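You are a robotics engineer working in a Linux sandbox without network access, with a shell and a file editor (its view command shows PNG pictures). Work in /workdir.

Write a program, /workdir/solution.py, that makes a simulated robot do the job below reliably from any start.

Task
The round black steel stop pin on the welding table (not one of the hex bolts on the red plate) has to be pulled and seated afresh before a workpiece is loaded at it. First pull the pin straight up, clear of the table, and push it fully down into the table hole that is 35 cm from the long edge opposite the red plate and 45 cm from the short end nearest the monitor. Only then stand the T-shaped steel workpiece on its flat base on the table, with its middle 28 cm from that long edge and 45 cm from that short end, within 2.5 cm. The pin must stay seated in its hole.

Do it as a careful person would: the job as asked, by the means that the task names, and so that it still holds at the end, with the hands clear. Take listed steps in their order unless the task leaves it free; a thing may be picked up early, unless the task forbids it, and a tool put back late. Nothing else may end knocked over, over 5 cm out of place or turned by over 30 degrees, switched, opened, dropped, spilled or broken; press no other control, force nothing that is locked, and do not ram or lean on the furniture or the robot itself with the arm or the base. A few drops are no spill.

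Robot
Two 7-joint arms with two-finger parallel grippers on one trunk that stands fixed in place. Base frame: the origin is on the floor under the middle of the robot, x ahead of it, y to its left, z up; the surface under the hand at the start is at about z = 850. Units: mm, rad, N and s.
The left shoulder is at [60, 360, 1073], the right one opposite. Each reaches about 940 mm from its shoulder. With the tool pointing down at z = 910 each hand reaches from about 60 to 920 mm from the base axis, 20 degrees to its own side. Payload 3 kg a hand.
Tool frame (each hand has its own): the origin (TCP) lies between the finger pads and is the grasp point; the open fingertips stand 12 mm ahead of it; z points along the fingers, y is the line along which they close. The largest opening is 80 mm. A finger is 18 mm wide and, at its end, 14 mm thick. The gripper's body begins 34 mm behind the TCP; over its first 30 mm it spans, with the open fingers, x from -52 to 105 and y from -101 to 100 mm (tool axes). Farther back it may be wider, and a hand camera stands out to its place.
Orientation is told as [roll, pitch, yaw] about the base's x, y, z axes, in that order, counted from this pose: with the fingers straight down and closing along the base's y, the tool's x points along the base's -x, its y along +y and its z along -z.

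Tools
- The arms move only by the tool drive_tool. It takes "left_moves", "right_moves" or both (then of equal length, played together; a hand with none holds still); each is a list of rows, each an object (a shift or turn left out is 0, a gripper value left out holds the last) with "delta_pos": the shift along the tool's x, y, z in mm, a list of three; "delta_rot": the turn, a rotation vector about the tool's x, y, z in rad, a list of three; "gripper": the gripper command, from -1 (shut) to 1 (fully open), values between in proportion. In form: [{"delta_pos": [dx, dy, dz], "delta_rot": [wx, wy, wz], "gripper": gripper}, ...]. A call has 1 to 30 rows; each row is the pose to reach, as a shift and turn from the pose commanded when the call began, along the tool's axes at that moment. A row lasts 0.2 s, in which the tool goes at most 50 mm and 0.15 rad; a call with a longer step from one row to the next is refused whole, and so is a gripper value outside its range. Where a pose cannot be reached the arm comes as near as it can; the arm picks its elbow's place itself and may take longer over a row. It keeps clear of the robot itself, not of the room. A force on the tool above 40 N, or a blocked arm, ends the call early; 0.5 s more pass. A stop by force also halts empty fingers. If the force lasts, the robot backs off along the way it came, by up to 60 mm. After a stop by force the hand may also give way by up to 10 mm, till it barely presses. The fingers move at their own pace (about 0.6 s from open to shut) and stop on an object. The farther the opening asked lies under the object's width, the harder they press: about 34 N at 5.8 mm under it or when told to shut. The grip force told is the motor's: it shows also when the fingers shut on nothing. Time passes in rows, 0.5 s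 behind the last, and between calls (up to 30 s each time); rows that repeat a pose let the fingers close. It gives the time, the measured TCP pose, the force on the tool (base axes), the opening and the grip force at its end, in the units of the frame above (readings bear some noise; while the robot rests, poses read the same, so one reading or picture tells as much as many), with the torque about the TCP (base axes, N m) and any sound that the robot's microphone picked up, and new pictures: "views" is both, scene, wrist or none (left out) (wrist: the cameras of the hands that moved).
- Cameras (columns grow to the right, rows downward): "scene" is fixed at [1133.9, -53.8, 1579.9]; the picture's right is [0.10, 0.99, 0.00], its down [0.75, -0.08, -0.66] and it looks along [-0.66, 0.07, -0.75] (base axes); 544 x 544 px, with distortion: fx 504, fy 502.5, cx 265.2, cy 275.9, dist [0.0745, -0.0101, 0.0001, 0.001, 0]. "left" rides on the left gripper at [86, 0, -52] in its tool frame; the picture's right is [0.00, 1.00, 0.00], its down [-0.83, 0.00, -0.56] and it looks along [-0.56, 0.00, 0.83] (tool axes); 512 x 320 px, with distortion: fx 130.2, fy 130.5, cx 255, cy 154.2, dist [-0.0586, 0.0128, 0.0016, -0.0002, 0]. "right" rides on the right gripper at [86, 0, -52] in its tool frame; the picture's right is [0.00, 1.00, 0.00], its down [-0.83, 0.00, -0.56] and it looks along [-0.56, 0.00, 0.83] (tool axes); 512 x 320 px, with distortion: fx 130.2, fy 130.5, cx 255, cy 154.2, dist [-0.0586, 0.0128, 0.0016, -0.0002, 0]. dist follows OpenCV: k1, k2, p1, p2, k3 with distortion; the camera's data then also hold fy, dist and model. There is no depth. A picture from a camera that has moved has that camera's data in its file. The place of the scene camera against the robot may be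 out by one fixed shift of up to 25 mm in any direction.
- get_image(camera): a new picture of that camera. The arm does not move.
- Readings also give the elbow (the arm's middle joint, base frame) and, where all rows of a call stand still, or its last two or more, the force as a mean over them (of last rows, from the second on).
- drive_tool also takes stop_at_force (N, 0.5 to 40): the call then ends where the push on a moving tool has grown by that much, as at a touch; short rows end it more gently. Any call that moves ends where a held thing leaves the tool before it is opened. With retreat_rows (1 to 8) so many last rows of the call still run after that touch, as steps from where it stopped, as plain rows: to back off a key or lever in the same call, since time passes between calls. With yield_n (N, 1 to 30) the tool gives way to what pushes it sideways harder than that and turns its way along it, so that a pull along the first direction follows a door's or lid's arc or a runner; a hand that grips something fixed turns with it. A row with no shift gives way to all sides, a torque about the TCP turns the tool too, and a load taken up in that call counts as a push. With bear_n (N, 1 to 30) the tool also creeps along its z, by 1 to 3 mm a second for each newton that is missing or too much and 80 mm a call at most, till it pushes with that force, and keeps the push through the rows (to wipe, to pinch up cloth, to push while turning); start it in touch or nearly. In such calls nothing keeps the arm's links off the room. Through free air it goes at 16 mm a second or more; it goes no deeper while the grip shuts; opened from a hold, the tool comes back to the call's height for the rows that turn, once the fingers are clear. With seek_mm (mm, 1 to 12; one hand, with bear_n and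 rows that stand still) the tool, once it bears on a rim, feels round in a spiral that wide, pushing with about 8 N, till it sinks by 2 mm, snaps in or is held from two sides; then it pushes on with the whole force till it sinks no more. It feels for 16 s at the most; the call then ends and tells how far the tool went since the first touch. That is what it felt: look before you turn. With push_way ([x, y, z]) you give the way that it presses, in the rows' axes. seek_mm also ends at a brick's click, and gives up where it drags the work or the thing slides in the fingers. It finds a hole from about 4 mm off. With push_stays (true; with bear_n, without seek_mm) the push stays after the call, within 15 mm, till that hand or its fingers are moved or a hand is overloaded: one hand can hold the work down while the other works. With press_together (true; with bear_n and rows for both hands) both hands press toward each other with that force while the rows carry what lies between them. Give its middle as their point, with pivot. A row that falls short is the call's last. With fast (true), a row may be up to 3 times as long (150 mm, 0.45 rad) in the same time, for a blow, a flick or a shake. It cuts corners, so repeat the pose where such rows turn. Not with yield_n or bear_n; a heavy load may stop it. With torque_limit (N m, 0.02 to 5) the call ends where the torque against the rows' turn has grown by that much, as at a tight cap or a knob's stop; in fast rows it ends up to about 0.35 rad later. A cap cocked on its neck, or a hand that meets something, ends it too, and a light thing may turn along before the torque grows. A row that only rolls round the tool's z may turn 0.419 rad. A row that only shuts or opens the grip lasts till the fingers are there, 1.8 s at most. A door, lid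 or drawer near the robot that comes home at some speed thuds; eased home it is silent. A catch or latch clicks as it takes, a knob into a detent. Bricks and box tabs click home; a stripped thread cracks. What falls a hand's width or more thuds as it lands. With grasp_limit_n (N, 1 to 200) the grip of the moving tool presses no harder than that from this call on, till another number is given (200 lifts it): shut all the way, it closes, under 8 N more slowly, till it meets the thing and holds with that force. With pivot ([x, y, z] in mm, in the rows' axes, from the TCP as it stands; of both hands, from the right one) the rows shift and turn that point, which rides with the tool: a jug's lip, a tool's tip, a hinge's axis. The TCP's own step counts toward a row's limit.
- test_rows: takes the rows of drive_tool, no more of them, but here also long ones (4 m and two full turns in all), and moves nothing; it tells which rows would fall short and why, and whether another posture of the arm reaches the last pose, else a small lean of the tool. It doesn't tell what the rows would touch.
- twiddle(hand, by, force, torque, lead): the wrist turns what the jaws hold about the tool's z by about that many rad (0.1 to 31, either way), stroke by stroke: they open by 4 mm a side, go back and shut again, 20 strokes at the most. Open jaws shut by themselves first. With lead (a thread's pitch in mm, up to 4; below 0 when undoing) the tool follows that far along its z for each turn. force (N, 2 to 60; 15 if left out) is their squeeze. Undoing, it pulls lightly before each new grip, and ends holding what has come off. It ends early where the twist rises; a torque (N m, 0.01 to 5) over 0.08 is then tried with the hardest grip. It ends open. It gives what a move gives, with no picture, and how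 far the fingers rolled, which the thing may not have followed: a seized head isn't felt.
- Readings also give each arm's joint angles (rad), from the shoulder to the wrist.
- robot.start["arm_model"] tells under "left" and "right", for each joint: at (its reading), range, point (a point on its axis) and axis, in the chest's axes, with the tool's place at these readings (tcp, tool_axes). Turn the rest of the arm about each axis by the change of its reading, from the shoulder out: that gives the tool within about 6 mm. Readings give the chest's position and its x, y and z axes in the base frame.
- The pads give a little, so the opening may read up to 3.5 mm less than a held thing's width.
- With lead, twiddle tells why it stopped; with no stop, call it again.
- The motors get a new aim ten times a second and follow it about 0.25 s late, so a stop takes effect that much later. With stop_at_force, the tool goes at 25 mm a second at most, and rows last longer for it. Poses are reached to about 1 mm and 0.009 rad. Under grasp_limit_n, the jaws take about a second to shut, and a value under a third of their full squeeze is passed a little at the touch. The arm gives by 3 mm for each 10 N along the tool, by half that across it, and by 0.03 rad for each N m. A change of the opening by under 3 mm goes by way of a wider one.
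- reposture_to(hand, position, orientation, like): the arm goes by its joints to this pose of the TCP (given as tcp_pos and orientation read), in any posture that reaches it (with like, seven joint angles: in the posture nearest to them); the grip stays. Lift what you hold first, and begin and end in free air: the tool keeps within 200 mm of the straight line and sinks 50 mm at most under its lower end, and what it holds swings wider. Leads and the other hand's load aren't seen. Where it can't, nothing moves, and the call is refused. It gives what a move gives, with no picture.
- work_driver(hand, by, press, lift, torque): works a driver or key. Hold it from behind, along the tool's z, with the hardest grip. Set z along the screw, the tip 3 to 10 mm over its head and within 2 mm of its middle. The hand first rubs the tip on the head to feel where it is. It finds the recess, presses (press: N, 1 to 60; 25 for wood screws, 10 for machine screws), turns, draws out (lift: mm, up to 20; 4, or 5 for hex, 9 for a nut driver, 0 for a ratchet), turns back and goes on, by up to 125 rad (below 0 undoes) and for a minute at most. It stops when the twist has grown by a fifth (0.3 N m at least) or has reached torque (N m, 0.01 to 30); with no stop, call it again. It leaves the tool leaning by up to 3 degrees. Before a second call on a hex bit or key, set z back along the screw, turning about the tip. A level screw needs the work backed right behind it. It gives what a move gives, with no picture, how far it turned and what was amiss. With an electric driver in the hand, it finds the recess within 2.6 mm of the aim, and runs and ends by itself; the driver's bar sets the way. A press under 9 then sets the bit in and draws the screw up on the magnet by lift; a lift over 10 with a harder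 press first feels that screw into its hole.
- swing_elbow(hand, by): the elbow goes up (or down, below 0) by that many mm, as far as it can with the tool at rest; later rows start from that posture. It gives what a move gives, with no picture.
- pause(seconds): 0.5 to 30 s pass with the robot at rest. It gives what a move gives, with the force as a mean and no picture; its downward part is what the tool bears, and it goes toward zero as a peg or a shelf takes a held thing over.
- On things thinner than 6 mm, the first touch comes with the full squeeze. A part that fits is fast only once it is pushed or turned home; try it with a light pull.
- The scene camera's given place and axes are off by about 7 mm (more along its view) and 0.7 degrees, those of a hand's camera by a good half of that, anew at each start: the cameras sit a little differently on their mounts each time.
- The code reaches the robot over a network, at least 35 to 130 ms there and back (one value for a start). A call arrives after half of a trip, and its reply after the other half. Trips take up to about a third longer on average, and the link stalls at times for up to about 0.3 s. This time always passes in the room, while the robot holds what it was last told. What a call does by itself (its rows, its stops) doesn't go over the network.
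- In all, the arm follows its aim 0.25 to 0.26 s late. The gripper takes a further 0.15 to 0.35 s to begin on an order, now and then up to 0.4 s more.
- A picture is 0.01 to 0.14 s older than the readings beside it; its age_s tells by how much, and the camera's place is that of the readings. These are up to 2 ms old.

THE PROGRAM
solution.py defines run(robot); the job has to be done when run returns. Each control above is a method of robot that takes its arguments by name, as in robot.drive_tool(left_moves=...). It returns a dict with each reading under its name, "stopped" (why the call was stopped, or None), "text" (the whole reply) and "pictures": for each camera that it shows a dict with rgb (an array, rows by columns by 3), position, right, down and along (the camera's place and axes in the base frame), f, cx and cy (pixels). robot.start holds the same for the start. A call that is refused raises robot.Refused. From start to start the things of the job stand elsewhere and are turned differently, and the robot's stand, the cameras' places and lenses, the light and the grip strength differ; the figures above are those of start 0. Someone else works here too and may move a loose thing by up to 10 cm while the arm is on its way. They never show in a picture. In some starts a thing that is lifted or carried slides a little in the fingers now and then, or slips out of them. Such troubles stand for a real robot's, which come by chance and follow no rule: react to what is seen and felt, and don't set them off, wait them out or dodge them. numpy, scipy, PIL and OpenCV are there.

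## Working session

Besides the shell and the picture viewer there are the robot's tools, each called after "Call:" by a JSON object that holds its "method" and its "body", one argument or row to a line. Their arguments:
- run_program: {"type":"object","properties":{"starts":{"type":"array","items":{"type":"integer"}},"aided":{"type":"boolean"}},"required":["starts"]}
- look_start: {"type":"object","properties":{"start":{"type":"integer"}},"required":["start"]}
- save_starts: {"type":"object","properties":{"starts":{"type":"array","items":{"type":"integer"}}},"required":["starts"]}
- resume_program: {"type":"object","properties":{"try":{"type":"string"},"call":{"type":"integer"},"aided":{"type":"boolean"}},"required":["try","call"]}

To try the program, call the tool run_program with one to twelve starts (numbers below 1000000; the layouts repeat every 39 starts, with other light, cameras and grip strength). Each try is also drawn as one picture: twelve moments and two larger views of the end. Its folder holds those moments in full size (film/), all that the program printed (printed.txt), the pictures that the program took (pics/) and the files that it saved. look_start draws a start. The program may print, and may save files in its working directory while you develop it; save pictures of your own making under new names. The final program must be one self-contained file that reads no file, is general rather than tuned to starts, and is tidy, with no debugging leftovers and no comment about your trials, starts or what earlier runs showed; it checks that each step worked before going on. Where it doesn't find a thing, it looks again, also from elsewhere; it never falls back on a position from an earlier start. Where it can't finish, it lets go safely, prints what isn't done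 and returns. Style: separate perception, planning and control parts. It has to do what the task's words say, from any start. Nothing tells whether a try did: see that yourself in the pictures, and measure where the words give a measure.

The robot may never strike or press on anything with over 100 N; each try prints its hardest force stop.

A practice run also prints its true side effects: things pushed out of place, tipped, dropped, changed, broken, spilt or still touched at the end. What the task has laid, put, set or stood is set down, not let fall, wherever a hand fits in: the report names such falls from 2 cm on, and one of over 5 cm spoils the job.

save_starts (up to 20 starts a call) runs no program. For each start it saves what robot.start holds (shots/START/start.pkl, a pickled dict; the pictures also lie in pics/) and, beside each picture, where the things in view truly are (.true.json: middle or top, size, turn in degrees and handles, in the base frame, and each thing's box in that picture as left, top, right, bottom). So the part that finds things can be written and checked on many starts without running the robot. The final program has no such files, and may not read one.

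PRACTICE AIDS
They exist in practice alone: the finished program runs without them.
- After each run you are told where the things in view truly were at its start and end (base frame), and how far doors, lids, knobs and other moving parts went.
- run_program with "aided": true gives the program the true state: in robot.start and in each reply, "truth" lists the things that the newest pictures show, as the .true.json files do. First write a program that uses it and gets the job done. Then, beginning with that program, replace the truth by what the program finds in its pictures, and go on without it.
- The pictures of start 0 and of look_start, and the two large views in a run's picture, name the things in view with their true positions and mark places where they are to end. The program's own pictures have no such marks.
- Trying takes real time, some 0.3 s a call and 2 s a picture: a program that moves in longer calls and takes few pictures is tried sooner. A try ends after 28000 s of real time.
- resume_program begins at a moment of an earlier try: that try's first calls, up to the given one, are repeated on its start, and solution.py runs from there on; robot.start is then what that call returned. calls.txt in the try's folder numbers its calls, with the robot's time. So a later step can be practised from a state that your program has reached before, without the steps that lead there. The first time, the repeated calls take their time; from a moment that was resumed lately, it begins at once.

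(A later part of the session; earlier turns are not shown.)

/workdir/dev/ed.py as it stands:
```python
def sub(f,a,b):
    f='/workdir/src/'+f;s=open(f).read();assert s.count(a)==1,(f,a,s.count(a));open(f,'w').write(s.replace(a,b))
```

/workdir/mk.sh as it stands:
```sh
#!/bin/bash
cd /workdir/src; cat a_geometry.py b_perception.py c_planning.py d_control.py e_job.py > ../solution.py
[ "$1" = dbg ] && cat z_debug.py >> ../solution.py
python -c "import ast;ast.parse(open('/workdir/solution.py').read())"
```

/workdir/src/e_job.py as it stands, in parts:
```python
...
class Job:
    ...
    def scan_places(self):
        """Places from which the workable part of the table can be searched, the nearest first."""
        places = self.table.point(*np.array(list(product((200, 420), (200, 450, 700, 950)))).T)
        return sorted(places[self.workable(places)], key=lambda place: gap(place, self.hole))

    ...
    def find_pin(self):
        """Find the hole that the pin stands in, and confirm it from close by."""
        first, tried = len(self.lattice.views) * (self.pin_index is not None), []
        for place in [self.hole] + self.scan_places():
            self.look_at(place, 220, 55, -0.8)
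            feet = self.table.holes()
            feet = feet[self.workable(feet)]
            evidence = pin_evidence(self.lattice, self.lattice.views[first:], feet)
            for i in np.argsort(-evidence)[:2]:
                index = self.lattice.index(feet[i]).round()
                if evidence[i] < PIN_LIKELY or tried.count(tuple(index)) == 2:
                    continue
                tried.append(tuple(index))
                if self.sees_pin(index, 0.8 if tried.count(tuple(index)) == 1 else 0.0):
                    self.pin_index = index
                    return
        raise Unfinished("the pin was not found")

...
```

```bash
cd /workdir && cat src/c_planning.py src/d_control.py src/z_debug.py; cat dev/s.sh dev/ed.py
```

```text
# ======================================================================== planning

HOOK_TILT = np.radians(15)
PULL_HEIGHT, SKIM_HEIGHT = 26, 8  # the pin's tip over the table, when pulled and on its way
CARRY_HEIGHT = 18                 # the workpiece over the table

PinPlan = namedtuple("PinPlan", "arm R height opening side via")
TeePlan = namedtuple("TeePlan", "cost arm grasp lifted opening roll offset firm route", defaults=[None])


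class Reach:
    """Where an arm can put its tool."""

    HAND, WRIST_OFFSET, SPAN = 207, 88, 719.4

    def __init__(self, start, side):
        model = start["arm_model"][side]
        self.shoulder = np.array(start["chest position"]) + model["point"][1]
        self.mid_yaw = np.sign(model["axis"][6][2]) * np.mean(model["range"][6])
        self.free_yaw = np.ptp(model["range"][6]) / 2 - 0.4

    def azimuth(self, point):
        return bearing(point - self.shoulder)

    def split(self, pose):
        """The pose's yaw (on the branch that the wrist can turn to) and its tilt vector."""
        fingers = pose.R[:, 2]
        axis = np.cross(-UP, fingers)
        sine = np.linalg.norm(axis)
        tilt = axis * np.arctan2(sine, -fingers[2]) / max(sine, 1e-9)
        middle = self.azimuth(pose.p) + self.mid_yaw
        return middle + wrap(bearing(-(rot(-tilt) @ pose.R)[:, 0]) - middle), tilt

    def slack(self, point, fingers):
        """How much farther the arm could stretch; takes arrays of poses too."""
        wrist = point - self.HAND * fingers - self.shoulder
        along = np.sum(wrist * fingers, axis=-1)
        across = np.sqrt(np.maximum(np.sum(wrist * wrist, axis=-1) - along ** 2, 0))
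        return self.SPAN - np.hypot(across - self.WRIST_OFFSET, along)

    def reaches(self, pose, margin=6):
        turn = self.split(pose)[0] - self.azimuth(pose.p) - self.mid_yaw
        return self.slack(pose.p, pose.R[:, 2]) >= margin and abs(turn) < self.free_yaw

    def between(self, start, end, step):
        """Poses from `start` (left out) to `end`, at most `step` apart."""
        (yaw0, tilt0), (yaw1, tilt1) = self.split(start), self.split(end)
        turn = abs(yaw1 - yaw0) + np.linalg.norm(tilt1 - tilt0)
        count = np.ceil(max(1, np.linalg.norm(end.p - start.p) / step,
                            turn / min(0.14, 0.03 + step / 220)))
        return [Pose(start.p + k * (end.p - start.p),
                     rot(tilt0 + k * (tilt1 - tilt0)) @ attitude(yaw0 + k * (yaw1 - yaw0)))
                for k in np.arange(1, count + 1) / count]

    def viewpoint(self, target, height, ahead, turn=0.0):
        """A pose from which the hand's camera sees `target`, `ahead` of the fingers and clear of them."""
        azimuth = self.azimuth(target)
        yaw = azimuth + turn
        for lean, retreat in product((0, 0.25), range(0, 160, 10)):
            pose = Pose(target + height * UP - ahead * heading(yaw) - retreat * heading(azimuth),
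                        attitude(yaw, lean))
            if self.reaches(pose, 20):
                return pose
        return Pose(self.shoulder * [1, 1, 0] + 720 * heading(azimuth) + (target[2] + 260) * UP,
                    attitude(azimuth, 0.25))


def tee_points(tee):
    """Points along the edges of the workpiece."""
    half, plate = TEE_LENGTH / 2, TEE_PLATE / 2
    section = [(y, TEE_PLATE) for y in (-TEE_WIDTH / 2, -10, 10, TEE_WIDTH / 2)]
    section += list(product((-plate, plate), np.linspace(12, TEE_HEIGHT, 7)))
    local = [(x, y, z) for x in np.linspace(-half, half, 15) for y, z in section]
    return tee.centre + np.array(local) @ tee_axes(tee)


def pin_points(foot):
    """Points on the head of a seated pin."""
    return np.array([foot + HEAD_RADIUS * heading(angle) + height * UP
                     for angle in np.arange(16) * np.pi / 8 for height in (12, 24, HEAD_HEIGHT)])


def clearance(pose, opening, points):
    """The least distance between the hand and any of the points."""
    local = ((points - pose.p) @ pose.R)[:, None]
    boxes = hand_boxes(opening)
    outside = np.maximum(np.maximum(boxes[:, 0] - local, local - boxes[:, 1]), 0)
    return np.sqrt((outside ** 2).sum(-1).min())


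def lowest(pose, opening):
    """The height of the hand's lowest corner."""
    return pose.p[2] + (box_corners(hand_boxes(opening)) @ pose.R[2]).min()


def footprint_gap(tee, point):
    """The distance in the ground plan from the workpiece's base to a point."""
    local = np.abs((point - tee.centre) @ tee_axes(tee)[:2].T)
    return np.linalg.norm(np.maximum(local - [TEE_LENGTH / 2, TEE_WIDTH / 2], 0), axis=-1)


def pin_pose(R, tip_offset, tip, tilt=0.0):
    """The tool's pose that puts the held pin's tip at `tip`, tilted toward a finger."""
    turn = rot(np.cross(UP, R[:, 1]) * tilt)
    return Pose(tip - turn @ tip_offset, turn @ R)


def plan_pin(arms, source, hole, tee, margin):
    """How to hold the pin so that both holes are in reach and the hand misses the workpiece."""
    obstacle, way = tee_points(tee), unit(hole - source + 1e-6)
    # The way bends round the holes in between, on whose rims a slipping pin would topple.
    via = max(((source + hole) / 2 + np.cross(bend * UP, way) for bend in (35, -35)),
              key=lambda point: min(footprint_gap(tee, point), 100) - gap(point, 0) / 10)
    if footprint_gap(tee, np.linspace([source, hole], via, 30)).min() < HEAD_RADIUS + margin:
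        return None
    options = sorted(product(arms, range(-180, 181, 15), range(0, 22, 3), (17, 21, 25), (1, -1)),
                     key=lambda option: option[2] + abs(option[1]) / 30)
    best, least = None, np.inf
    for arm, turn, lean, height, side in options:
        cost = lean + abs(turn) / 30 + (height - 17) / 1.5 + gap(source, arm.shoulder) / 200
        if cost >= least:
            continue
        R = attitude(arm.azimuth(hole) + np.radians(turn), np.radians(lean if abs(turn) <= 90 else -lean))
        ends = [Pose(foot + height * UP, R) for foot in (source, hole)]
        hooked = pin_pose(R, -(height + SHANK_LENGTH) * UP, hole - 2 * UP, side * HOOK_TILT)
        poses = *ends, hooked, *(Pose(foot + 100 * UP, R) for foot in (source, via, hole))
        if lowest(ends[0], 44) < source[2] + 3 or not all(arm.reaches(pose, 10) for pose in poses):
            continue
        room = min(clearance(pose, 44, obstacle) for pose in (*ends, hooked))
        cost += 2 * max(0, 15 - room) + 6 * abs(way @ R[:, 0])  # best with one finger ahead and one behind
        if room >= 4 and cost < least:
            best, least = PinPlan(arm, R, height, 44, side, via), cost
    return best


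def plan_grasp(arm, tee, pin):
    """A grasp on the web, as upright and as central as the reach and the pin allow."""
    web, obstacle, own = heading(tee.yaw), pin_points(pin), tee_points(tee)
    grid = np.array(list(product(np.radians(np.arange(0, 43, 3)), np.radians(np.arange(-24, 25, 8)),
                                 range(-76, 77, 4), (32, 36, 40, 44), (0, 10, 15, 20, 25))))
    roll, pitch, offset, height, short = grid.T
    depth = FINGERTIP + (TEE_HEIGHT - height) * np.cos(roll) - (short + TEE_PLATE / 2) * np.sin(roll)
    outward = np.cross(UP, web)
    outward *= np.sign(outward @ (tee.centre - arm.shoulder))
    roll_axis = np.cross(outward, UP)
    tilts = rot(np.outer(roll, roll_axis)) @ rot(np.outer(pitch, outward))
    points = tee.centre + np.outer(offset, web) + np.outer(height, UP) - np.outer(short, outward)
    slack = arm.slack(points, -tilts[:, :, 2])
    costs = (np.degrees(roll) + np.degrees(abs(pitch)) / 2 + abs(offset) * 0.3 + offset ** 2 / 100
             + short / 2 + (30 - depth) * 0.7 + 5 * np.maximum(12 - depth, 0) - np.minimum(slack, 60) / 30)
    usable = np.flatnonzero((slack >= 3) & (depth >= 6))
    best = None
    for i in usable[np.argsort(costs[usable])]:
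        if best and costs[i] >= best.cost:
            break
        for yaw, opening in product((tee.yaw, tee.yaw + np.pi), (44, 28, 60, 70)):
            grasp = Pose(points[i], tilts[i] @ attitude(yaw))
            shutting = np.linspace(opening, TEE_PLATE, 3)
            room = min(clearance(grasp, opening, own), *(clearance(grasp, w, obstacle) for w in shutting))
            cost = costs[i] + abs(wrap(yaw - arm.azimuth(grasp.p))) + 1.5 * max(0, 12 - room)
            if room < 4 or lowest(grasp, opening) < tee.centre[2] + 2 or best and cost >= best.cost:
                continue
            lifted = Pose(grasp.p + CARRY_HEIGHT * UP + np.sin(roll[i]) * (12 * UP - 50 * outward), grasp.R)
            if all(arm.reaches(pose, 2) for pose in (grasp, lifted, backed(grasp, 60))):
                firm = abs(offset[i]) <= 30 and depth[i] >= 17
                best = TeePlan(cost, arm, grasp, lifted, opening, roll[i] * roll_axis, offset[i], firm)
    return best


def carry_pose(plan, tee, place):
    """The tool's pose that holds the workpiece over `place`, as level as the reach allows."""
    turn = rot(UP * wrap(place.yaw - tee.yaw, np.pi))
    point = place.centre + turn @ (plan.offset * heading(tee.yaw))
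    point[2] = plan.lifted.p[2]
    for undone in np.linspace(1, 0, 7):
        pose = Pose(point, turn @ rot(-undone * plan.roll) @ plan.grasp.R)
        if plan.arm.reaches(pose):
            return pose, undone == 1
    return None, False


def plan_carry(plan, tee, place, pin, table):
    """Tool poses that take the workpiece to `place`, low over the table and round the pin."""
    end, level = carry_pose(plan, tee, place)
    if not level:
        return None
    (u0, v0), (u1, _), (pin_u, pin_v) = (table.coords(point) for point in (tee.centre, place.centre, pin))
    routes = [[]]
    for side, room in product(sorted((1, -1), key=lambda side: -side * (v0 - pin_v)), (135, 115)):
        v = pin_v + side * max(side * (v0 - pin_v), room)
        routes += [[(u, v), (u1, v)] for u in (u0, min(u0, pin_u + 70))]
        routes += [[(u, v0), (u, v), (u1, v)] for u in [u0 + 18 * np.sign(u0 - pin_u)]]
    needed = min(HEAD_RADIUS + 15, footprint_gap(tee, pin) - 2)
    for route in routes:
        stops = [tee] + [Tee(table.point(u, v), place.yaw) for u, v in route] + [place]
        swept = [Tee(a.centre + k * (b.centre - a.centre), a.yaw + k * wrap(b.yaw - a.yaw, np.pi))
                 for a, b in zip(stops, stops[1:]) for k in np.linspace(0, 1, 25)]
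        poses = [carry_pose(plan, tee, stop)[0] for stop in stops[1:-1]] + [end]
        if all(poses) and min(footprint_gap(stop, pin) for stop in swept) >= needed:
            return poses
    return None


def staging_places(arm, tee, table, keep_clear):
    """Free places in easy reach where the workpiece can stand for a while, the nearest first."""
    u, v = table.coords(tee.centre)
    for du, dv in sorted(product(range(-200, 101, 25), range(-200, 201, 25)), key=np.linalg.norm):
        place = Tee(table.point(u + du, v + dv), bearing(table.v_axis))
        above = Pose(place.centre + 60 * UP, attitude(arm.azimuth(place.centre)))
        inside = 150 < u + du < 650 and 120 < v + dv < 850
        if inside and footprint_gap(place, keep_clear).min() > 75 and arm.reaches(above, 25):
            yield place


def plan_route(plan, tee, places, pin, table):
    """The way to the first of the places that the workpiece can be carried to."""
    return next(filter(None, (plan_carry(plan, tee, place, pin, table) for place in places)), None)


def plan_tee(arms, tee, goal, pin, keep_clear, table):
    """A grasp and a route: to `goal`, or, without one or without a firm grasp, to a free place."""
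    plans = sorted(filter(None, (plan_grasp(arm, tee, pin) for arm in arms)), key=lambda plan: plan.cost)
    options = [(plan, [goal]) for plan in plans if goal and plan.firm]
    options += [(plan, staging_places(plan.arm, tee, table, keep_clear)) for plan in plans]
    for plan, places in options:
        route = plan_route(plan, tee, places, pin, table)
        if route:
            return plan._replace(route=route)
    return None


# ======================================================================== control

class Arm(Reach):
    """One arm, moved to poses in the base frame."""

    def __init__(self, robot, side):
        super().__init__(robot.start, side)
        self.robot, self.side, self.reply = robot, side, robot.start
        self.aim = self.pose

    def read(self, name):
        return self.reply[f"{self.side}_{name}"]

    @property
    def pose(self):
        turn = Rotation.from_euler("xyz", self.read("orientation")).as_matrix()
        return Pose(np.array(self.read("tcp_pos")), turn @ TOOL_DOWN)

    @property
    def opening(self):
        return self.read("gripper_width")

    @property
    def force(self):
        return np.array(self.reply.get(f"{self.side}_mean force", self.read("wrist_force")))

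    def move(self, *targets, step=45, hold=0, opening=None, views=None, **options):
        """Go through the targets and rest for `hold` rows; False if that was cut short."""
        path = [self.aim]
        for target in targets:
            path += self.between(path[-1], target, step)
        path = path[1:] + path[-1:] * hold
        while path:
            part, path, start = path[:30], path[30:], self.aim
            rows = [{"delta_pos": ((pose.p - start.p) @ start.R).tolist(),
                     "delta_rot": rotvec(start.R.T @ pose.R).tolist()} for pose in part]
            if opening is not None:
                rows[0]["gripper"] = opening / 40 - 1
            if views and not path:
                options["views"] = views
            self.reply = self.robot.drive_tool(**{f"{self.side}_moves": rows}, **options)
            gave_way = "bear_n" in options or "yield_n" in options
            self.aim = self.pose if self.reply["stopped"] or gave_way else part[-1]
            if self.reply["stopped"]:
                return False
        return True

    def travel(self, *targets, **options):
        """A move through free air; an aim that has drifted from the tool's place is set right."""
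        arrived = self.move(*targets, **options)
        turn = np.linalg.norm(rotvec(self.aim.R.T @ self.pose.R))
        if np.linalg.norm(self.pose.p - self.aim.p) > 1.2 or turn > 0.012:
            self.aim = self.pose
        return arrived

    def settle(self, target, **options):
        """Travel to a pose, and correct what is left over."""
        self.travel(target, **options)
        for _ in range(2):
            if np.linalg.norm(self.aim.p - target.p) > 0.5:
                self.travel(target, step=10, hold=1)

    def feel(self, target, force, step=1.0, **options):
        """Creep toward a pose; True if something was touched on the way."""
        return not self.move(target, step=step, stop_at_force=force, **options)

    def grip(self, opening):
        self.move(hold=3, opening=opening)

    def rise(self, z):
        """Go straight up to a height, drawing in where the reach ends."""
        if self.pose.p[2] >= z - 2:
            return
        target = raised(self.aim, z - self.aim.p[2])
        while self.slack(target.p, target.R[:, 2]) < 4:
            target = Pose(target.p - 5 * heading(self.azimuth(target.p)), target.R)
        self.travel(target, step=25)

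    def release(self, opening, z):
        self.grip(opening)
        self.rise(z)

    def holds(self, thickness):
        return abs(self.opening - thickness) < 4


def feel_pin_top(arm, foot, R, force):
    """Press on the pin's head with shut fingers; gives the tool's height at the touch, if any."""
    over = Pose(foot + (HEAD_HEIGHT + FINGERTIP) * UP, R)
    arm.settle(raised(over, SHANK_LENGTH + 6), opening=0, hold=2, step=25)
    touched = arm.feel(raised(over, 9), 4, step=2.5) or arm.feel(raised(over, -4 - force), force, step=0.8)
    height = arm.pose.p[2]
    arm.travel(raised(over, SHANK_LENGTH + 6), step=15)
    return height if touched else None


class HeldPin:
    """The moves of an arm with the pin in its fingers."""

    def __init__(self, plan, tip):
        self.arm, self.R, self.side, self.via = plan.arm, plan.R, plan.side, plan.via
        self.toward = plan.side * plan.R[:, 1]
        self.sideways = np.cross(UP, plan.R[:, 1])
        offset = tip - self.arm.pose.p
        self.offset = offset - (offset @ self.toward) * self.toward  # the fingers centre the pin
        self.length = plan.height + SHANK_LENGTH  # from the tool down to the tip, in a good grip

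    def at(self, tip, tilt=0.0):
        return pin_pose(self.R, self.offset, tip, self.side * tilt)

    def at_height(self, z):
        return self.at(np.r_[self.tip[:2], z])

    @property
    def tip(self):
        pose = self.arm.pose
        return pose.p + pose.R @ self.R.T @ self.offset

    @property
    def held(self):
        return self.arm.holds(2 * HEAD_RADIUS)

    def pull(self, z):
        """Pull the pin straight up till its tip is well clear of the table."""
        return self.held and not self.arm.feel(self.at_height(z + PULL_HEIGHT), 25, step=5)

    def touch_down(self, z):
        """Lower the tip to the table, which shows how far the pin has slid; False over a hole."""
        if not self.arm.feel(self.at_height(z - 10), 3) or self.tip[2] < z - 3:
            return False
        self.offset[2] -= self.tip[2] - z
        return True

    def regrip(self, z):
        """Stand a pin that has slid on its tip, and grip its head at full depth again."""
        if self.touch_down(z) and self.offset[2] < -self.length - 3:
            self.arm.grip(2 * HEAD_RADIUS + 5)
            self.arm.feel(raised(self.arm.pose, self.offset[2] + self.length), 4, step=2)
            self.arm.grip(0)
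            self.offset[2] = z - self.arm.pose.p[2]

    def carry(self, hole):
        """Take the pin to above a hole, low over the table; False if it is lost or blocked."""
        arm, hindered = self.arm, None
        for _ in range(10):
            stops = [self.via] * bool(gap(self.tip, hole) > gap(self.via, hole) + 5) + [hole]
            poses = [self.at(stop + SKIM_HEIGHT * UP) for stop in stops]
            if (not arm.feel(self.at_height(hole[2] + SKIM_HEIGHT), 4, step=3, hold=2)
                    and arm.move(*poses, step=5, stop_at_force=0.75 * PIN_WEIGHT)):
                arm.settle(poses[-1], step=5)
                return self.held
            arm.move(hold=6)
            if not self.held or hindered is not None and gap(hindered, self.tip) < 5:
                break
            if arm.force[2] > -PIN_WEIGHT / 2:
                self.regrip(hole[2])
            else:
                hindered = self.tip
        return False

    def hook(self, hole):
        """Slide the tilted tip along the table till its low edge drops into the hole."""
        arm, start = self.arm, hole - 4 * self.toward
        arm.travel(self.at(self.tip + 6 * UP), step=5)
        arm.settle(self.at(start + 6 * UP, HOOK_TILT), step=10)
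        arm.move(hold=3)
        self.unloaded = arm.force
        arm.feel(self.at(start - 4 * UP, HOOK_TILT), 3)
        way = unit(0.8 * self.toward - UP) @ arm.aim.R
        arm.move(hold=15, bear_n=7, yield_n=1, push_way=way.tolist())
        return self.held and self.tip[2] < hole[2] - 0.5

    def straighten(self):
        """Swing the hooked pin upright, keeping it lightly against the hole's far rim."""
        tip = self.tip - UP
        for share in (0.75, 0.5, 0.33, 0.16, 0, 0):
            wanted = 5 * UP - 4 * share * self.toward
            tip = tip + np.clip(0.3 * (self.arm.force - self.unloaded - wanted), -2.5, 2.5)
            self.arm.move(self.at(tip, share * HOOK_TILT), hold=2)

    def enter(self, hole):
        """Bring the tip from above a hole into its mouth."""
        if not self.touch_down(hole[2]):
            return self.held
        for shift in (0, 3, -3, 6, -6):
            if not self.held:
                break
            if self.hook(hole + shift * self.sideways):
                self.straighten()
                if self.tip[2] < hole[2] - 3:
                    return self.held
        self.arm.travel(self.at_height(hole[2] + SKIM_HEIGHT), step=5)
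        return False

    def push(self, z):
        """Push the pin down its hole; False if it stops short."""
        self.arm.feel(raised(self.arm.aim, z - SHANK_LENGTH - 12 - self.tip[2]), 12, yield_n=2)
        return self.tip[2] < z - SHANK_LENGTH + 3.5

    def move_to(self, hole):
        return self.pull(hole[2]) and self.carry(hole) and self.enter(hole) and self.push(hole[2])

# ---- debugging shim
import pickle as _pk, inspect as _ins
_LOG=open('dbg.txt','w')
def say(*a): _LOG.write(' '.join(map(str,a))+'\n');_LOG.flush()
class _Proxy:
    def __init__(s,robot): s._r=robot;s.start=robot.start;s.Refused=robot.Refused;s.log=[('both','start',robot.start)];s.n=0
    def __getattr__(s,k):
        f=getattr(s._r,k)
        def call(*a,**kw):
            tag='/'.join(x.function+':'+str(x.lineno) if i==0 else x.function for i,x in enumerate([x for x in _ins.stack(0)[1:6] if x.function not in('move','<genexpr>','<lambda>')][:3][::-1]))
            _inject(s,k,tag,kw);r=f(*a,**kw);s.n+=1
            h='right' if 'right_moves' in kw or kw.get('hand')=='right' or kw.get('camera')=='right' else 'left'
            tr=' '.join(f"{x['name'][-3:]}{[int(v) for v in x['centre']]},{x['yaw']},{x['tilt']}" for x in r.get('truth',[]) if 'steel' in x['name'])
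            if h+'_tcp_pos' in r:
                say(s.n,h[0],tag,r['time_s'],r[h+'_tcp_pos'],r[h+'_orientation'],'F',[round(v,1) for v in r.get(h+'_mean force',r[h+'_wrist_force'])],'w',r[h+'_gripper_width'],r[h+'_finger_force'],'|',tr,'|',(r['stopped'] or '')[:110])
            if h in r.get('pictures',{}): s.log.append((h,tag,r))
            return r
        return call
import os as _os,json as _json
_INJ=_json.load(open('/workdir/inject.json')) if _os.path.exists('/workdir/inject.json') else []
def _inject(s,k,tag,kw):
    import re
    if k!='drive_tool': return
    rows=kw.get('left_moves') or kw.get('right_moves');t=re.sub(r':\d+','',tag)
    if getattr(s,'reclose',0): rows[0].setdefault('gripper',-1);s.reclose=0
    for e in _INJ:
        if t.endswith(e['tag']) and kw.get('stop_at_force',99)<e.get('below',100) and e.get('nth',1)>0:
            e['nth']=e.get('nth',1)-1
            if e['nth']==0:
                rng=np.random.default_rng(int(s.start['left_tcp_pos'][0]*10));i=int(len(rows)*rng.uniform(*e['at']));w=rng.uniform(*e['w']);n=int(rng.integers(*e['rows']))
                rows[i]['gripper']=w/40-1
                if i+n<len(rows): rows[i+n]['gripper']=-1
                s.reclose=1;say('   # INJECT row',i,'of',len(rows),'w',round(w,1),'for',n)
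_run=run
def run(robot):
    p=_Proxy(robot)
    try: _run(p)
    except Exception:
        import traceback;say(traceback.format_exc());_print('EXCEPTION',traceback.format_exc()[-150:])
    finally: _pk.dump(p.log,open('log.pkl','wb'))
def _trace(name,fmt):
    f=globals()[name]
    def g(*a,**k):
        r=f(*a,**k);say('   #',name,fmt(r,*a));return r
    globals()[name]=g
_trace('find_tee',lambda r,*a:'%.2f %s %.1f'%(r[0],r[1].centre.round(1),np.degrees(r[1].yaw)))
_trace('pin_evidence',lambda r,l,v,f:'%s %s'%(np.sort(r)[::-1][:3].round(2),f[r.argmax()].round(1)))
_trace('find_frame',lambda r,*a:r is not None)
_trace('feel_pin_top',lambda r,*a:r)
_trace('plan_tee',lambda p,*a:p and '%s roll %.0f off %d open %d firm %s'%(p.arm.side,np.degrees(np.linalg.norm(p.roll)),p.offset,p.opening,p.firm))
_print=print
def print(*a):
    say('   # RESULT',*a);_print(str(a[0])[:90] if 'Stopped' in str(a[0]) else 'ok')
python /workdir/dev/summ.py $1 | sed 's/touch@//g; s/:move_pin\/move_to\/carry//g; s/:move_to\/carry/P/g; s/:place_tee\/move_tee/T/g; s/ push 0//; s/the held thing left the tool; the comman/LEFT/'
def sub(f,a,b):
    f='/workdir/src/'+f;s=open(f).read();assert s.count(a)==1,(f,a,s.count(a));open(f,'w').write(s.replace(a,b))
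```

```bash
cd /workdir/dev && python - <<'E'
from ed import sub
sub('e_job.py','''        first, tried = len(self.lattice.views) * (self.pin_index is not None), []
        for place in [self.hole] + self.scan_places():
''','''        first, tried, places = 0, [], [self.hole] + self.scan_places()
        if self.pin_index is not None:  # it has been handled, so older pictures no longer count
            first, places = len(self.lattice.views), [self.pin] + places
        for place in places:
''')
E
cd /workdir && ./mk.sh && wc -l solution.py && grep -n -i "start \|trial\|debug\|inject\|truth\|open(" solution.py; python -m pyflakes solution.py 2>&1 | head; awk 'length>112' solution.py | head; ls inject.json
```

```text
1231 solution.py
292:        start = np.r_[self.state, np.concatenate([self.mounts[side] for side in sides])]
764:            part, path, start = path[:30], path[30:], self.aim
893:        arm, start = self.arm, hole - 4 * self.toward
895:        arm.settle(self.at(start + 6 * UP, HOOK_TILT), step=10)
898:        arm.feel(self.at(start - 4 * UP, HOOK_TILT), 3)
python3.13: No module named pyflakesls: cannot access 'inject.json': No such file or directory
```

Call:
{"method": "run_program", "body": {
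  "starts": [400,401,402,403,404,409,412,419,423,428,434,436]
}}

```text
start 400: the program ran to its end; ended at 191 s after 65 calls; force stops 0; side effects: none; picture: runs/030_start400/film.png
truly, at the start (base frame, mm): steel stop pin middle [750.0, 250.0, 855.0], turned 180.0 degrees; fifth row seventh column table hole top [750.0, 50.0, 824.0], turned 180.0 degrees; tacked steel tee middle [877.0, -49.0, 875.0], turned 180.0 degrees; welding table middle [900.0, -250.0, 425.0], turned 180.0 degrees
truly, at the end (base frame, mm): steel stop pin middle [750.0, 50.0, 855.0], turned -180.0 degrees; fifth row seventh column table hole top [750.0, 50.0, 824.0], turned 180.0 degrees; tacked steel tee middle [681.0, 51.0, 875.0], turned 180.0 degrees; welding table middle [900.0, -250.0, 425.0], turned 180.0 degrees; sooty gas nozzle middle [1054.0, -302.0, 883.0], turned -93.0 degrees
The pin is seated in its hole and the workpiece stands at it.

start 401: the program ran to its end; ended at 177 s after 63 calls; force stops 0; side effects: none; picture: runs/030_start401/film.png
truly, at the start (base frame, mm): steel stop pin middle [750.0, 250.0, 855.0], turned 180.0 degrees; fifth row seventh column table hole top [750.0, 50.0, 824.0], turned 180.0 degrees; tacked steel tee middle [732.0, -120.0, 875.0], turned 180.0 degrees; welding table middle [900.0, -250.0, 425.0], turned 180.0 degrees
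truly, at the end (base frame, mm): steel stop pin middle [750.0, 50.0, 855.0], turned -179.0 degrees; fifth row seventh column table hole top [750.0, 50.0, 824.0], turned 180.0 degrees; tacked steel tee middle [679.0, 49.0, 875.0], turned -180.0 degrees; welding table middle [900.0, -250.0, 425.0], turned 180.0 degrees; sooty gas nozzle middle [1054.0, -302.0, 883.0], turned -93.0 degrees
truly, parts that move: pliers handle turns from 24 (shut) to 0 (open) degrees: -0 at the start, -0 to -0 on the way, -0 at the end
The pin is seated in its hole and the workpiece stands at it.

start 402: the program ran to its end; ended at 200 s after 67 calls; force stops 0; side effects: none; picture: runs/030_start402/film.png
truly, at the start (base frame, mm): steel stop pin middle [800.0, 250.0, 855.0], turned 180.0 degrees; fifth row seventh column table hole top [800.0, 50.0, 824.0], turned 180.0 degrees; tacked steel tee middle [747.0, -125.0, 875.0], turned 180.0 degrees; welding table middle [950.0, -250.0, 425.0], turned 180.0 degrees
truly, at the end (base frame, mm): steel stop pin middle [800.0, 50.0, 855.0], turned 179.0 degrees; fifth row seventh column table hole top [800.0, 50.0, 824.0], turned 180.0 degrees; tacked steel tee middle [729.0, 52.0, 875.0], turned -180.0 degrees; welding table middle [950.0, -250.0, 425.0], turned 180.0 degrees; sooty gas nozzle middle [1104.0, -302.0, 883.0], turned -93.0 degrees
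The pin is seated in its hole and the workpiece stands at it.

start 403: the program ran to its end; ended at 226 s after 70 calls; force stops 0; side effects: none; picture: runs/030_start403/film.png
truly, at the start (base frame, mm): steel stop pin middle [750.0, 250.0, 855.0], turned 180.0 degrees; fifth row seventh column table hole top [750.0, 50.0, 824.0], turned 180.0 degrees; tacked steel tee middle [936.0, -131.0, 875.0], turned 180.0 degrees; welding table middle [900.0, -250.0, 425.0], turned 180.0 degrees
truly, at the end (base frame, mm): steel stop pin middle [750.0, 50.0, 855.0], turned -179.0 degrees; fifth row seventh column table hole top [750.0, 50.0, 824.0], turned 180.0 degrees; tacked steel tee middle [681.0, 51.0, 875.0], turned 180.0 degrees; welding table middle [900.0, -250.0, 425.0], turned 180.0 degrees; sooty gas nozzle middle [1054.0, -302.0, 883.0], turned -93.0 degrees
The pin is seated in its hole and the workpiece stands at it.

start 404: the program ran to its end; ended at 173 s after 61 calls; force stops 0; side effects: none; picture: runs/030_start404/film.png
truly, at the start (base frame, mm): steel stop pin middle [750.0, 300.0, 855.0], turned 180.0 degrees; fifth row seventh column table hole top [750.0, 100.0, 824.0], turned 180.0 degrees; tacked steel tee middle [863.0, 13.0, 875.0], turned 180.0 degrees; welding table middle [900.0, -200.0, 425.0], turned 180.0 degrees
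truly, at the end (base frame, mm): steel stop pin middle [750.0, 100.0, 855.0], turned -180.0 degrees; fifth row seventh column table hole top [750.0, 100.0, 824.0], turned 180.0 degrees; tacked steel tee middle [680.0, 98.0, 875.0], turned 180.0 degrees; welding table middle [900.0, -200.0, 425.0], turned 180.0 degrees; pliers handle middle [525.0, -691.0, 856.0], turned to -0.0 degrees (shut 24.0, open 0.0)
truly, parts that move: pliers handle turns from 24 (shut) to 0 (open) degrees: -0 at the start, -0 to -0 on the way, -0 at the end
The pin is seated in its hole and the workpiece stands at it.

start 409: the program ran to its end; ended at 228 s after 69 calls; force stops 0; side effects: none; picture: runs/030_start409/film.png
truly, at the start (base frame, mm): steel stop pin middle [750.0, 300.0, 855.0], turned 10.0 degrees; fifth row seventh column table hole top [750.0, 0.0, 824.0], turned 180.0 degrees; tacked steel tee middle [790.0, -8.0, 875.0], turned 180.0 degrees; welding table middle [900.0, -300.0, 425.0], turned 180.0 degrees
truly, at the end (base frame, mm): steel stop pin middle [750.0, 0.0, 855.0], turned 12.0 degrees; fifth row seventh column table hole top [750.0, 0.0, 824.0], turned 180.0 degrees; tacked steel tee middle [681.0, 0.0, 875.0], turned 180.0 degrees; welding table middle [900.0, -300.0, 425.0], turned 180.0 degrees; sooty gas nozzle middle [1054.0, -352.0, 883.0], turned -93.0 degrees
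The pin is seated in its hole and the workpiece stands at it.

start 412: the program ran to its end; ended at 225 s after 82 calls; force stops 0; side effects: none; picture: runs/030_start412/film.png
truly, at the start (base frame, mm): steel stop pin middle [750.0, 300.0, 855.0], turned 180.0 degrees; fifth row seventh column table hole top [750.0, 100.0, 824.0], turned 180.0 degrees; tacked steel tee middle [794.0, -13.0, 875.0], turned 180.0 degrees; welding table middle [900.0, -200.0, 425.0], turned 180.0 degrees
truly, at the end (base frame, mm): steel stop pin middle [750.0, 100.0, 855.0], turned -174.0 degrees; fifth row seventh column table hole top [750.0, 100.0, 824.0], turned 180.0 degrees; tacked steel tee middle [682.0, 101.0, 875.0], turned -180.0 degrees; welding table middle [900.0, -200.0, 425.0], turned 180.0 degrees
The pin is seated in its hole and the workpiece stands at it.

start 419: the program ran to its end; ended at 237 s after 74 calls; force stops 0; side effects: none; picture: runs/030_start419/film.png
truly, at the start (base frame, mm): steel stop pin middle [566.0, -71.0, 855.0], turned -135.0 degrees; fifth row seventh column table hole top [707.0, -212.0, 824.0], turned -135.0 degrees; tacked steel tee middle [939.0, -83.0, 875.0], turned -135.0 degrees; welding table middle [1025.0, -318.0, 425.0], turned -135.0 degrees
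truly, at the end (base frame, mm): steel stop pin middle [707.0, -212.0, 855.0], turned -134.0 degrees; fifth row seventh column table hole top [707.0, -212.0, 824.0], turned -135.0 degrees; tacked steel tee middle [658.0, -263.0, 875.0], turned -135.0 degrees; welding table middle [1025.0, -318.0, 425.0], turned -135.0 degrees
The pin is seated in its hole and the workpiece stands at it.

start 423: the program ran to its end; ended at 234 s after 83 calls; force stops 0; side effects: none; picture: runs/030_start423/film.png
truly, at the start (base frame, mm): steel stop pin middle [800.0, 250.0, 855.0], turned 180.0 degrees; fifth row seventh column table hole top [800.0, 50.0, 824.0], turned 180.0 degrees; tacked steel tee middle [850.0, -12.0, 875.0], turned 180.0 degrees; welding table middle [950.0, -250.0, 425.0], turned 180.0 degrees
truly, at the end (base frame, mm): steel stop pin middle [800.0, 50.0, 855.0], turned 178.0 degrees; fifth row seventh column table hole top [800.0, 50.0, 824.0], turned 180.0 degrees; tacked steel tee middle [731.0, 49.0, 875.0], turned -180.0 degrees; welding table middle [950.0, -250.0, 425.0], turned 180.0 degrees; sooty gas nozzle middle [1104.0, -302.0, 883.0], turned -93.0 degrees
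truly, parts that move: pliers handle turns from 24 (shut) to 0 (open) degrees: -0 at the start, -0 to -0 on the way, -0 at the end
The pin is seated in its hole and the workpiece stands at it.

start 428: the program ran to its end; ended at 206 s after 72 calls; force stops 0; side effects: none; picture: runs/030_start428/film.png
truly, at the start (base frame, mm): steel stop pin middle [750.0, 200.0, 855.0], turned 180.0 degrees; fifth row seventh column table hole top [750.0, 0.0, 824.0], turned 180.0 degrees; tacked steel tee middle [792.0, -115.0, 875.0], turned 180.0 degrees; welding table middle [900.0, -300.0, 425.0], turned 180.0 degrees
truly, at the end (base frame, mm): steel stop pin middle [750.0, 0.0, 855.0], turned 179.0 degrees; fifth row seventh column table hole top [750.0, 0.0, 824.0], turned 180.0 degrees; tacked steel tee middle [680.0, 1.0, 875.0], turned 180.0 degrees; welding table middle [900.0, -300.0, 425.0], turned 180.0 degrees; sooty gas nozzle middle [1054.0, -352.0, 883.0], turned -93.0 degrees
The pin is seated in its hole and the workpiece stands at it.

start 434: the program ran to its end; ended at 195 s after 64 calls; force stops 0; side effects: none; picture: runs/030_start434/film.png
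truly, at the start (base frame, mm): steel stop pin middle [200.0, -800.0, 855.0], turned 90.0 degrees; fifth row seventh column table hole top [0.0, -800.0, 824.0], turned 90.0 degrees; tacked steel tee middle [7.0, -1061.0, 875.0], turned 90.0 degrees; welding table middle [-300.0, -950.0, 425.0], turned 90.0 degrees
truly, at the end (base frame, mm): steel stop pin middle [0.0, -800.0, 855.0], turned 91.0 degrees; fifth row seventh column table hole top [0.0, -800.0, 824.0], turned 90.0 degrees; tacked steel tee middle [-1.0, -730.0, 875.0], turned 90.0 degrees; welding table middle [-300.0, -950.0, 425.0], turned 90.0 degrees
The pin is seated in its hole and the workpiece stands at it.

start 436: the program ran to its end; ended at 265 s after 84 calls; force stops 0; side effects: none; picture: runs/030_start436/film.png
truly, at the start (base frame, mm): steel stop pin middle [750.0, 250.0, 855.0], turned 180.0 degrees; fifth row seventh column table hole top [750.0, 50.0, 824.0], turned 180.0 degrees; tacked steel tee middle [724.0, -45.0, 875.0], turned 180.0 degrees; welding table middle [900.0, -250.0, 425.0], turned 180.0 degrees
truly, at the end (base frame, mm): steel stop pin middle [750.0, 50.0, 855.0], turned -179.0 degrees; fifth row seventh column table hole top [750.0, 50.0, 824.0], turned 180.0 degrees; tacked steel tee middle [681.0, 49.0, 875.0], turned -180.0 degrees; welding table middle [900.0, -250.0, 425.0], turned 180.0 degrees; sooty gas nozzle middle [1054.0, -302.0, 883.0], turned -93.0 degrees
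The pin is seated in its hole and the workpiece stands at it.
```

View /workdir/runs/030_start412/film.png

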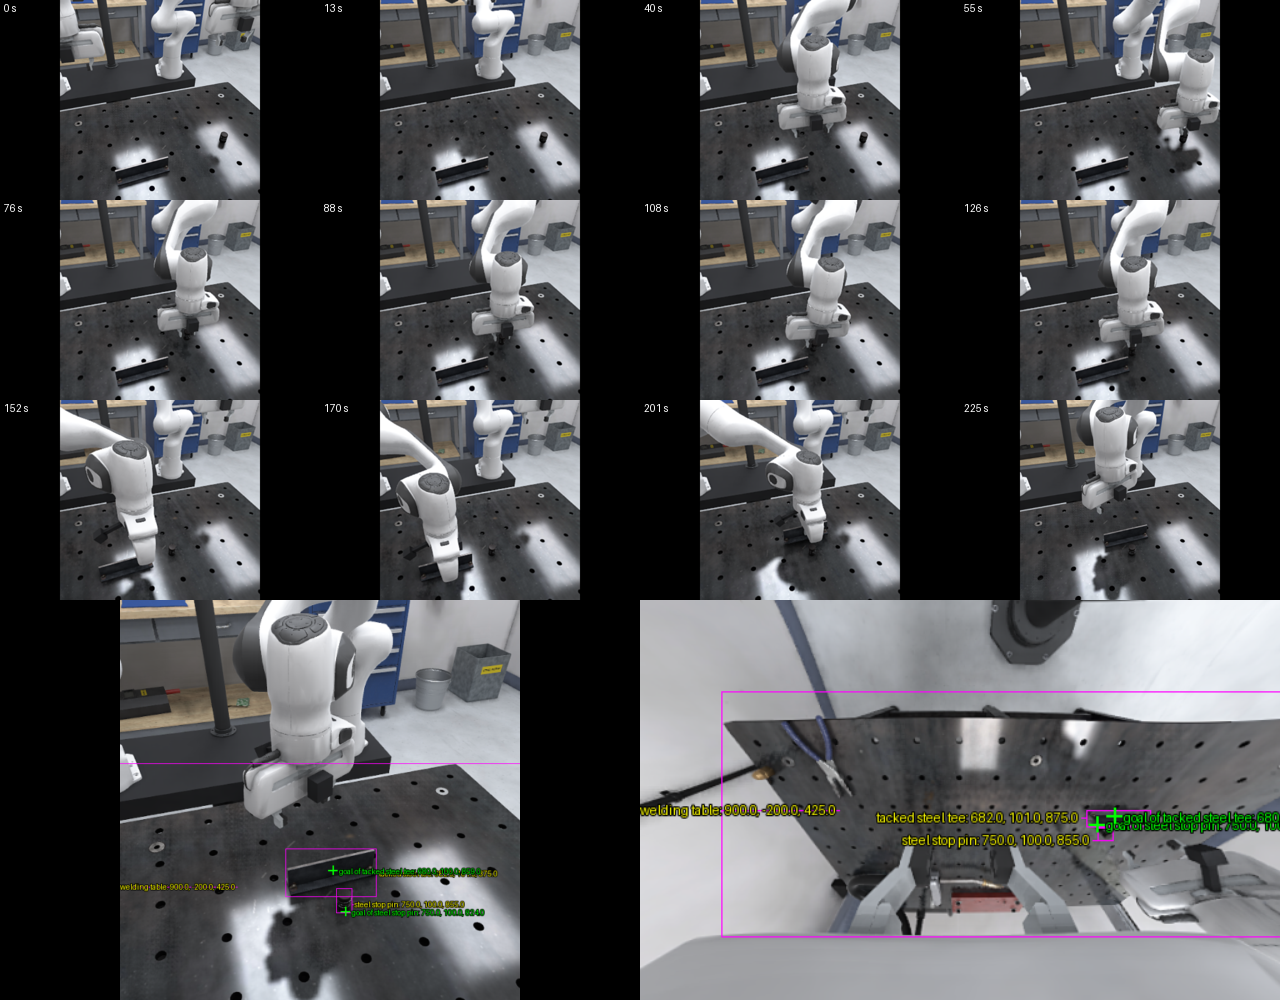

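```bash
cd /workdir; ls runs/030_start412; cat runs/030_start412/printed.txt; cut -c1-220 runs/030_start412/calls.txt
```

```text
calls.txt
film
film.png
pics
printed.txt
solution.py
The pin is seated in its hole and the workpiece stands at it.
1 3.0 s drive_tool
2 5.6 s drive_tool
3 9.0 s drive_tool
4 12.7 s drive_tool
5 18.2 s drive_tool
6 22.9 s drive_tool
7 34.4 s drive_tool
8 40.4 s drive_tool
9 43.0 s drive_tool
10 46.4 s drive_tool
11 47.5 s drive_tool
12 50.1 s drive_tool
13 54.9 s drive_tool
14 56.1 s drive_tool
15 57.9 s drive_tool
16 58.9 s drive_tool
17 62.3 s drive_tool
18 63.9 s drive_tool
19 66.8 s drive_tool
20 69.2 s drive_tool
21 75.8 s drive_tool
22 77.9 s drive_tool
23 79.7 s drive_tool
24 80.9 s drive_tool
25 82.5 s drive_tool
26 84.3 s drive_tool
27 86.0 s drive_tool
28 87.6 s drive_tool
29 90.2 s drive_tool
30 91.0 s drive_tool
31 92.0 s drive_tool
32 94.2 s drive_tool
33 95.3 s drive_tool
34 96.9 s drive_tool
35 97.9 s drive_tool
36 99.2 s drive_tool
37 101.6 s drive_tool
38 105.3 s drive_tool
39 106.5 s drive_tool
40 107.7 s drive_tool
41 108.9 s drive_tool
42 110.1 s drive_tool
43 111.4 s drive_tool
44 112.6 s drive_tool
45 118.8 s drive_tool
46 120.4 s drive_tool
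47 121.6 s drive_tool
48 123.4 s drive_tool
49 126.0 s drive_tool
50 130.8 s drive_tool
51 132.0 s drive_tool
52 133.2 s drive_tool
53 135.2 s drive_tool
54 141.9 s drive_tool
55 145.5 s drive_tool
56 149.2 s drive_tool
57 152.0 s drive_tool
58 153.6 s drive_tool
59 155.9 s drive_tool
60 157.0 s drive_tool
61 160.6 s drive_tool
62 162.4 s drive_tool
63 164.6 s drive_tool
64 166.1 s drive_tool
65 168.0 s drive_tool
66 169.6 s drive_tool
67 171.0 s drive_tool
68 174.0 s drive_tool
69 180.1 s drive_tool
70 182.2 s drive_tool
71 185.8 s drive_tool
72 187.5 s drive_tool
73 189.7 s drive_tool
74 196.3 s drive_tool
75 201.0 s drive_tool
76 202.4 s drive_tool
77 207.9 s drive_tool
78 209.8 s drive_tool
79 211.3 s drive_tool
80 215.5 s drive_tool
81 219.3 s drive_tool
82 224.5 s drive_tool
```

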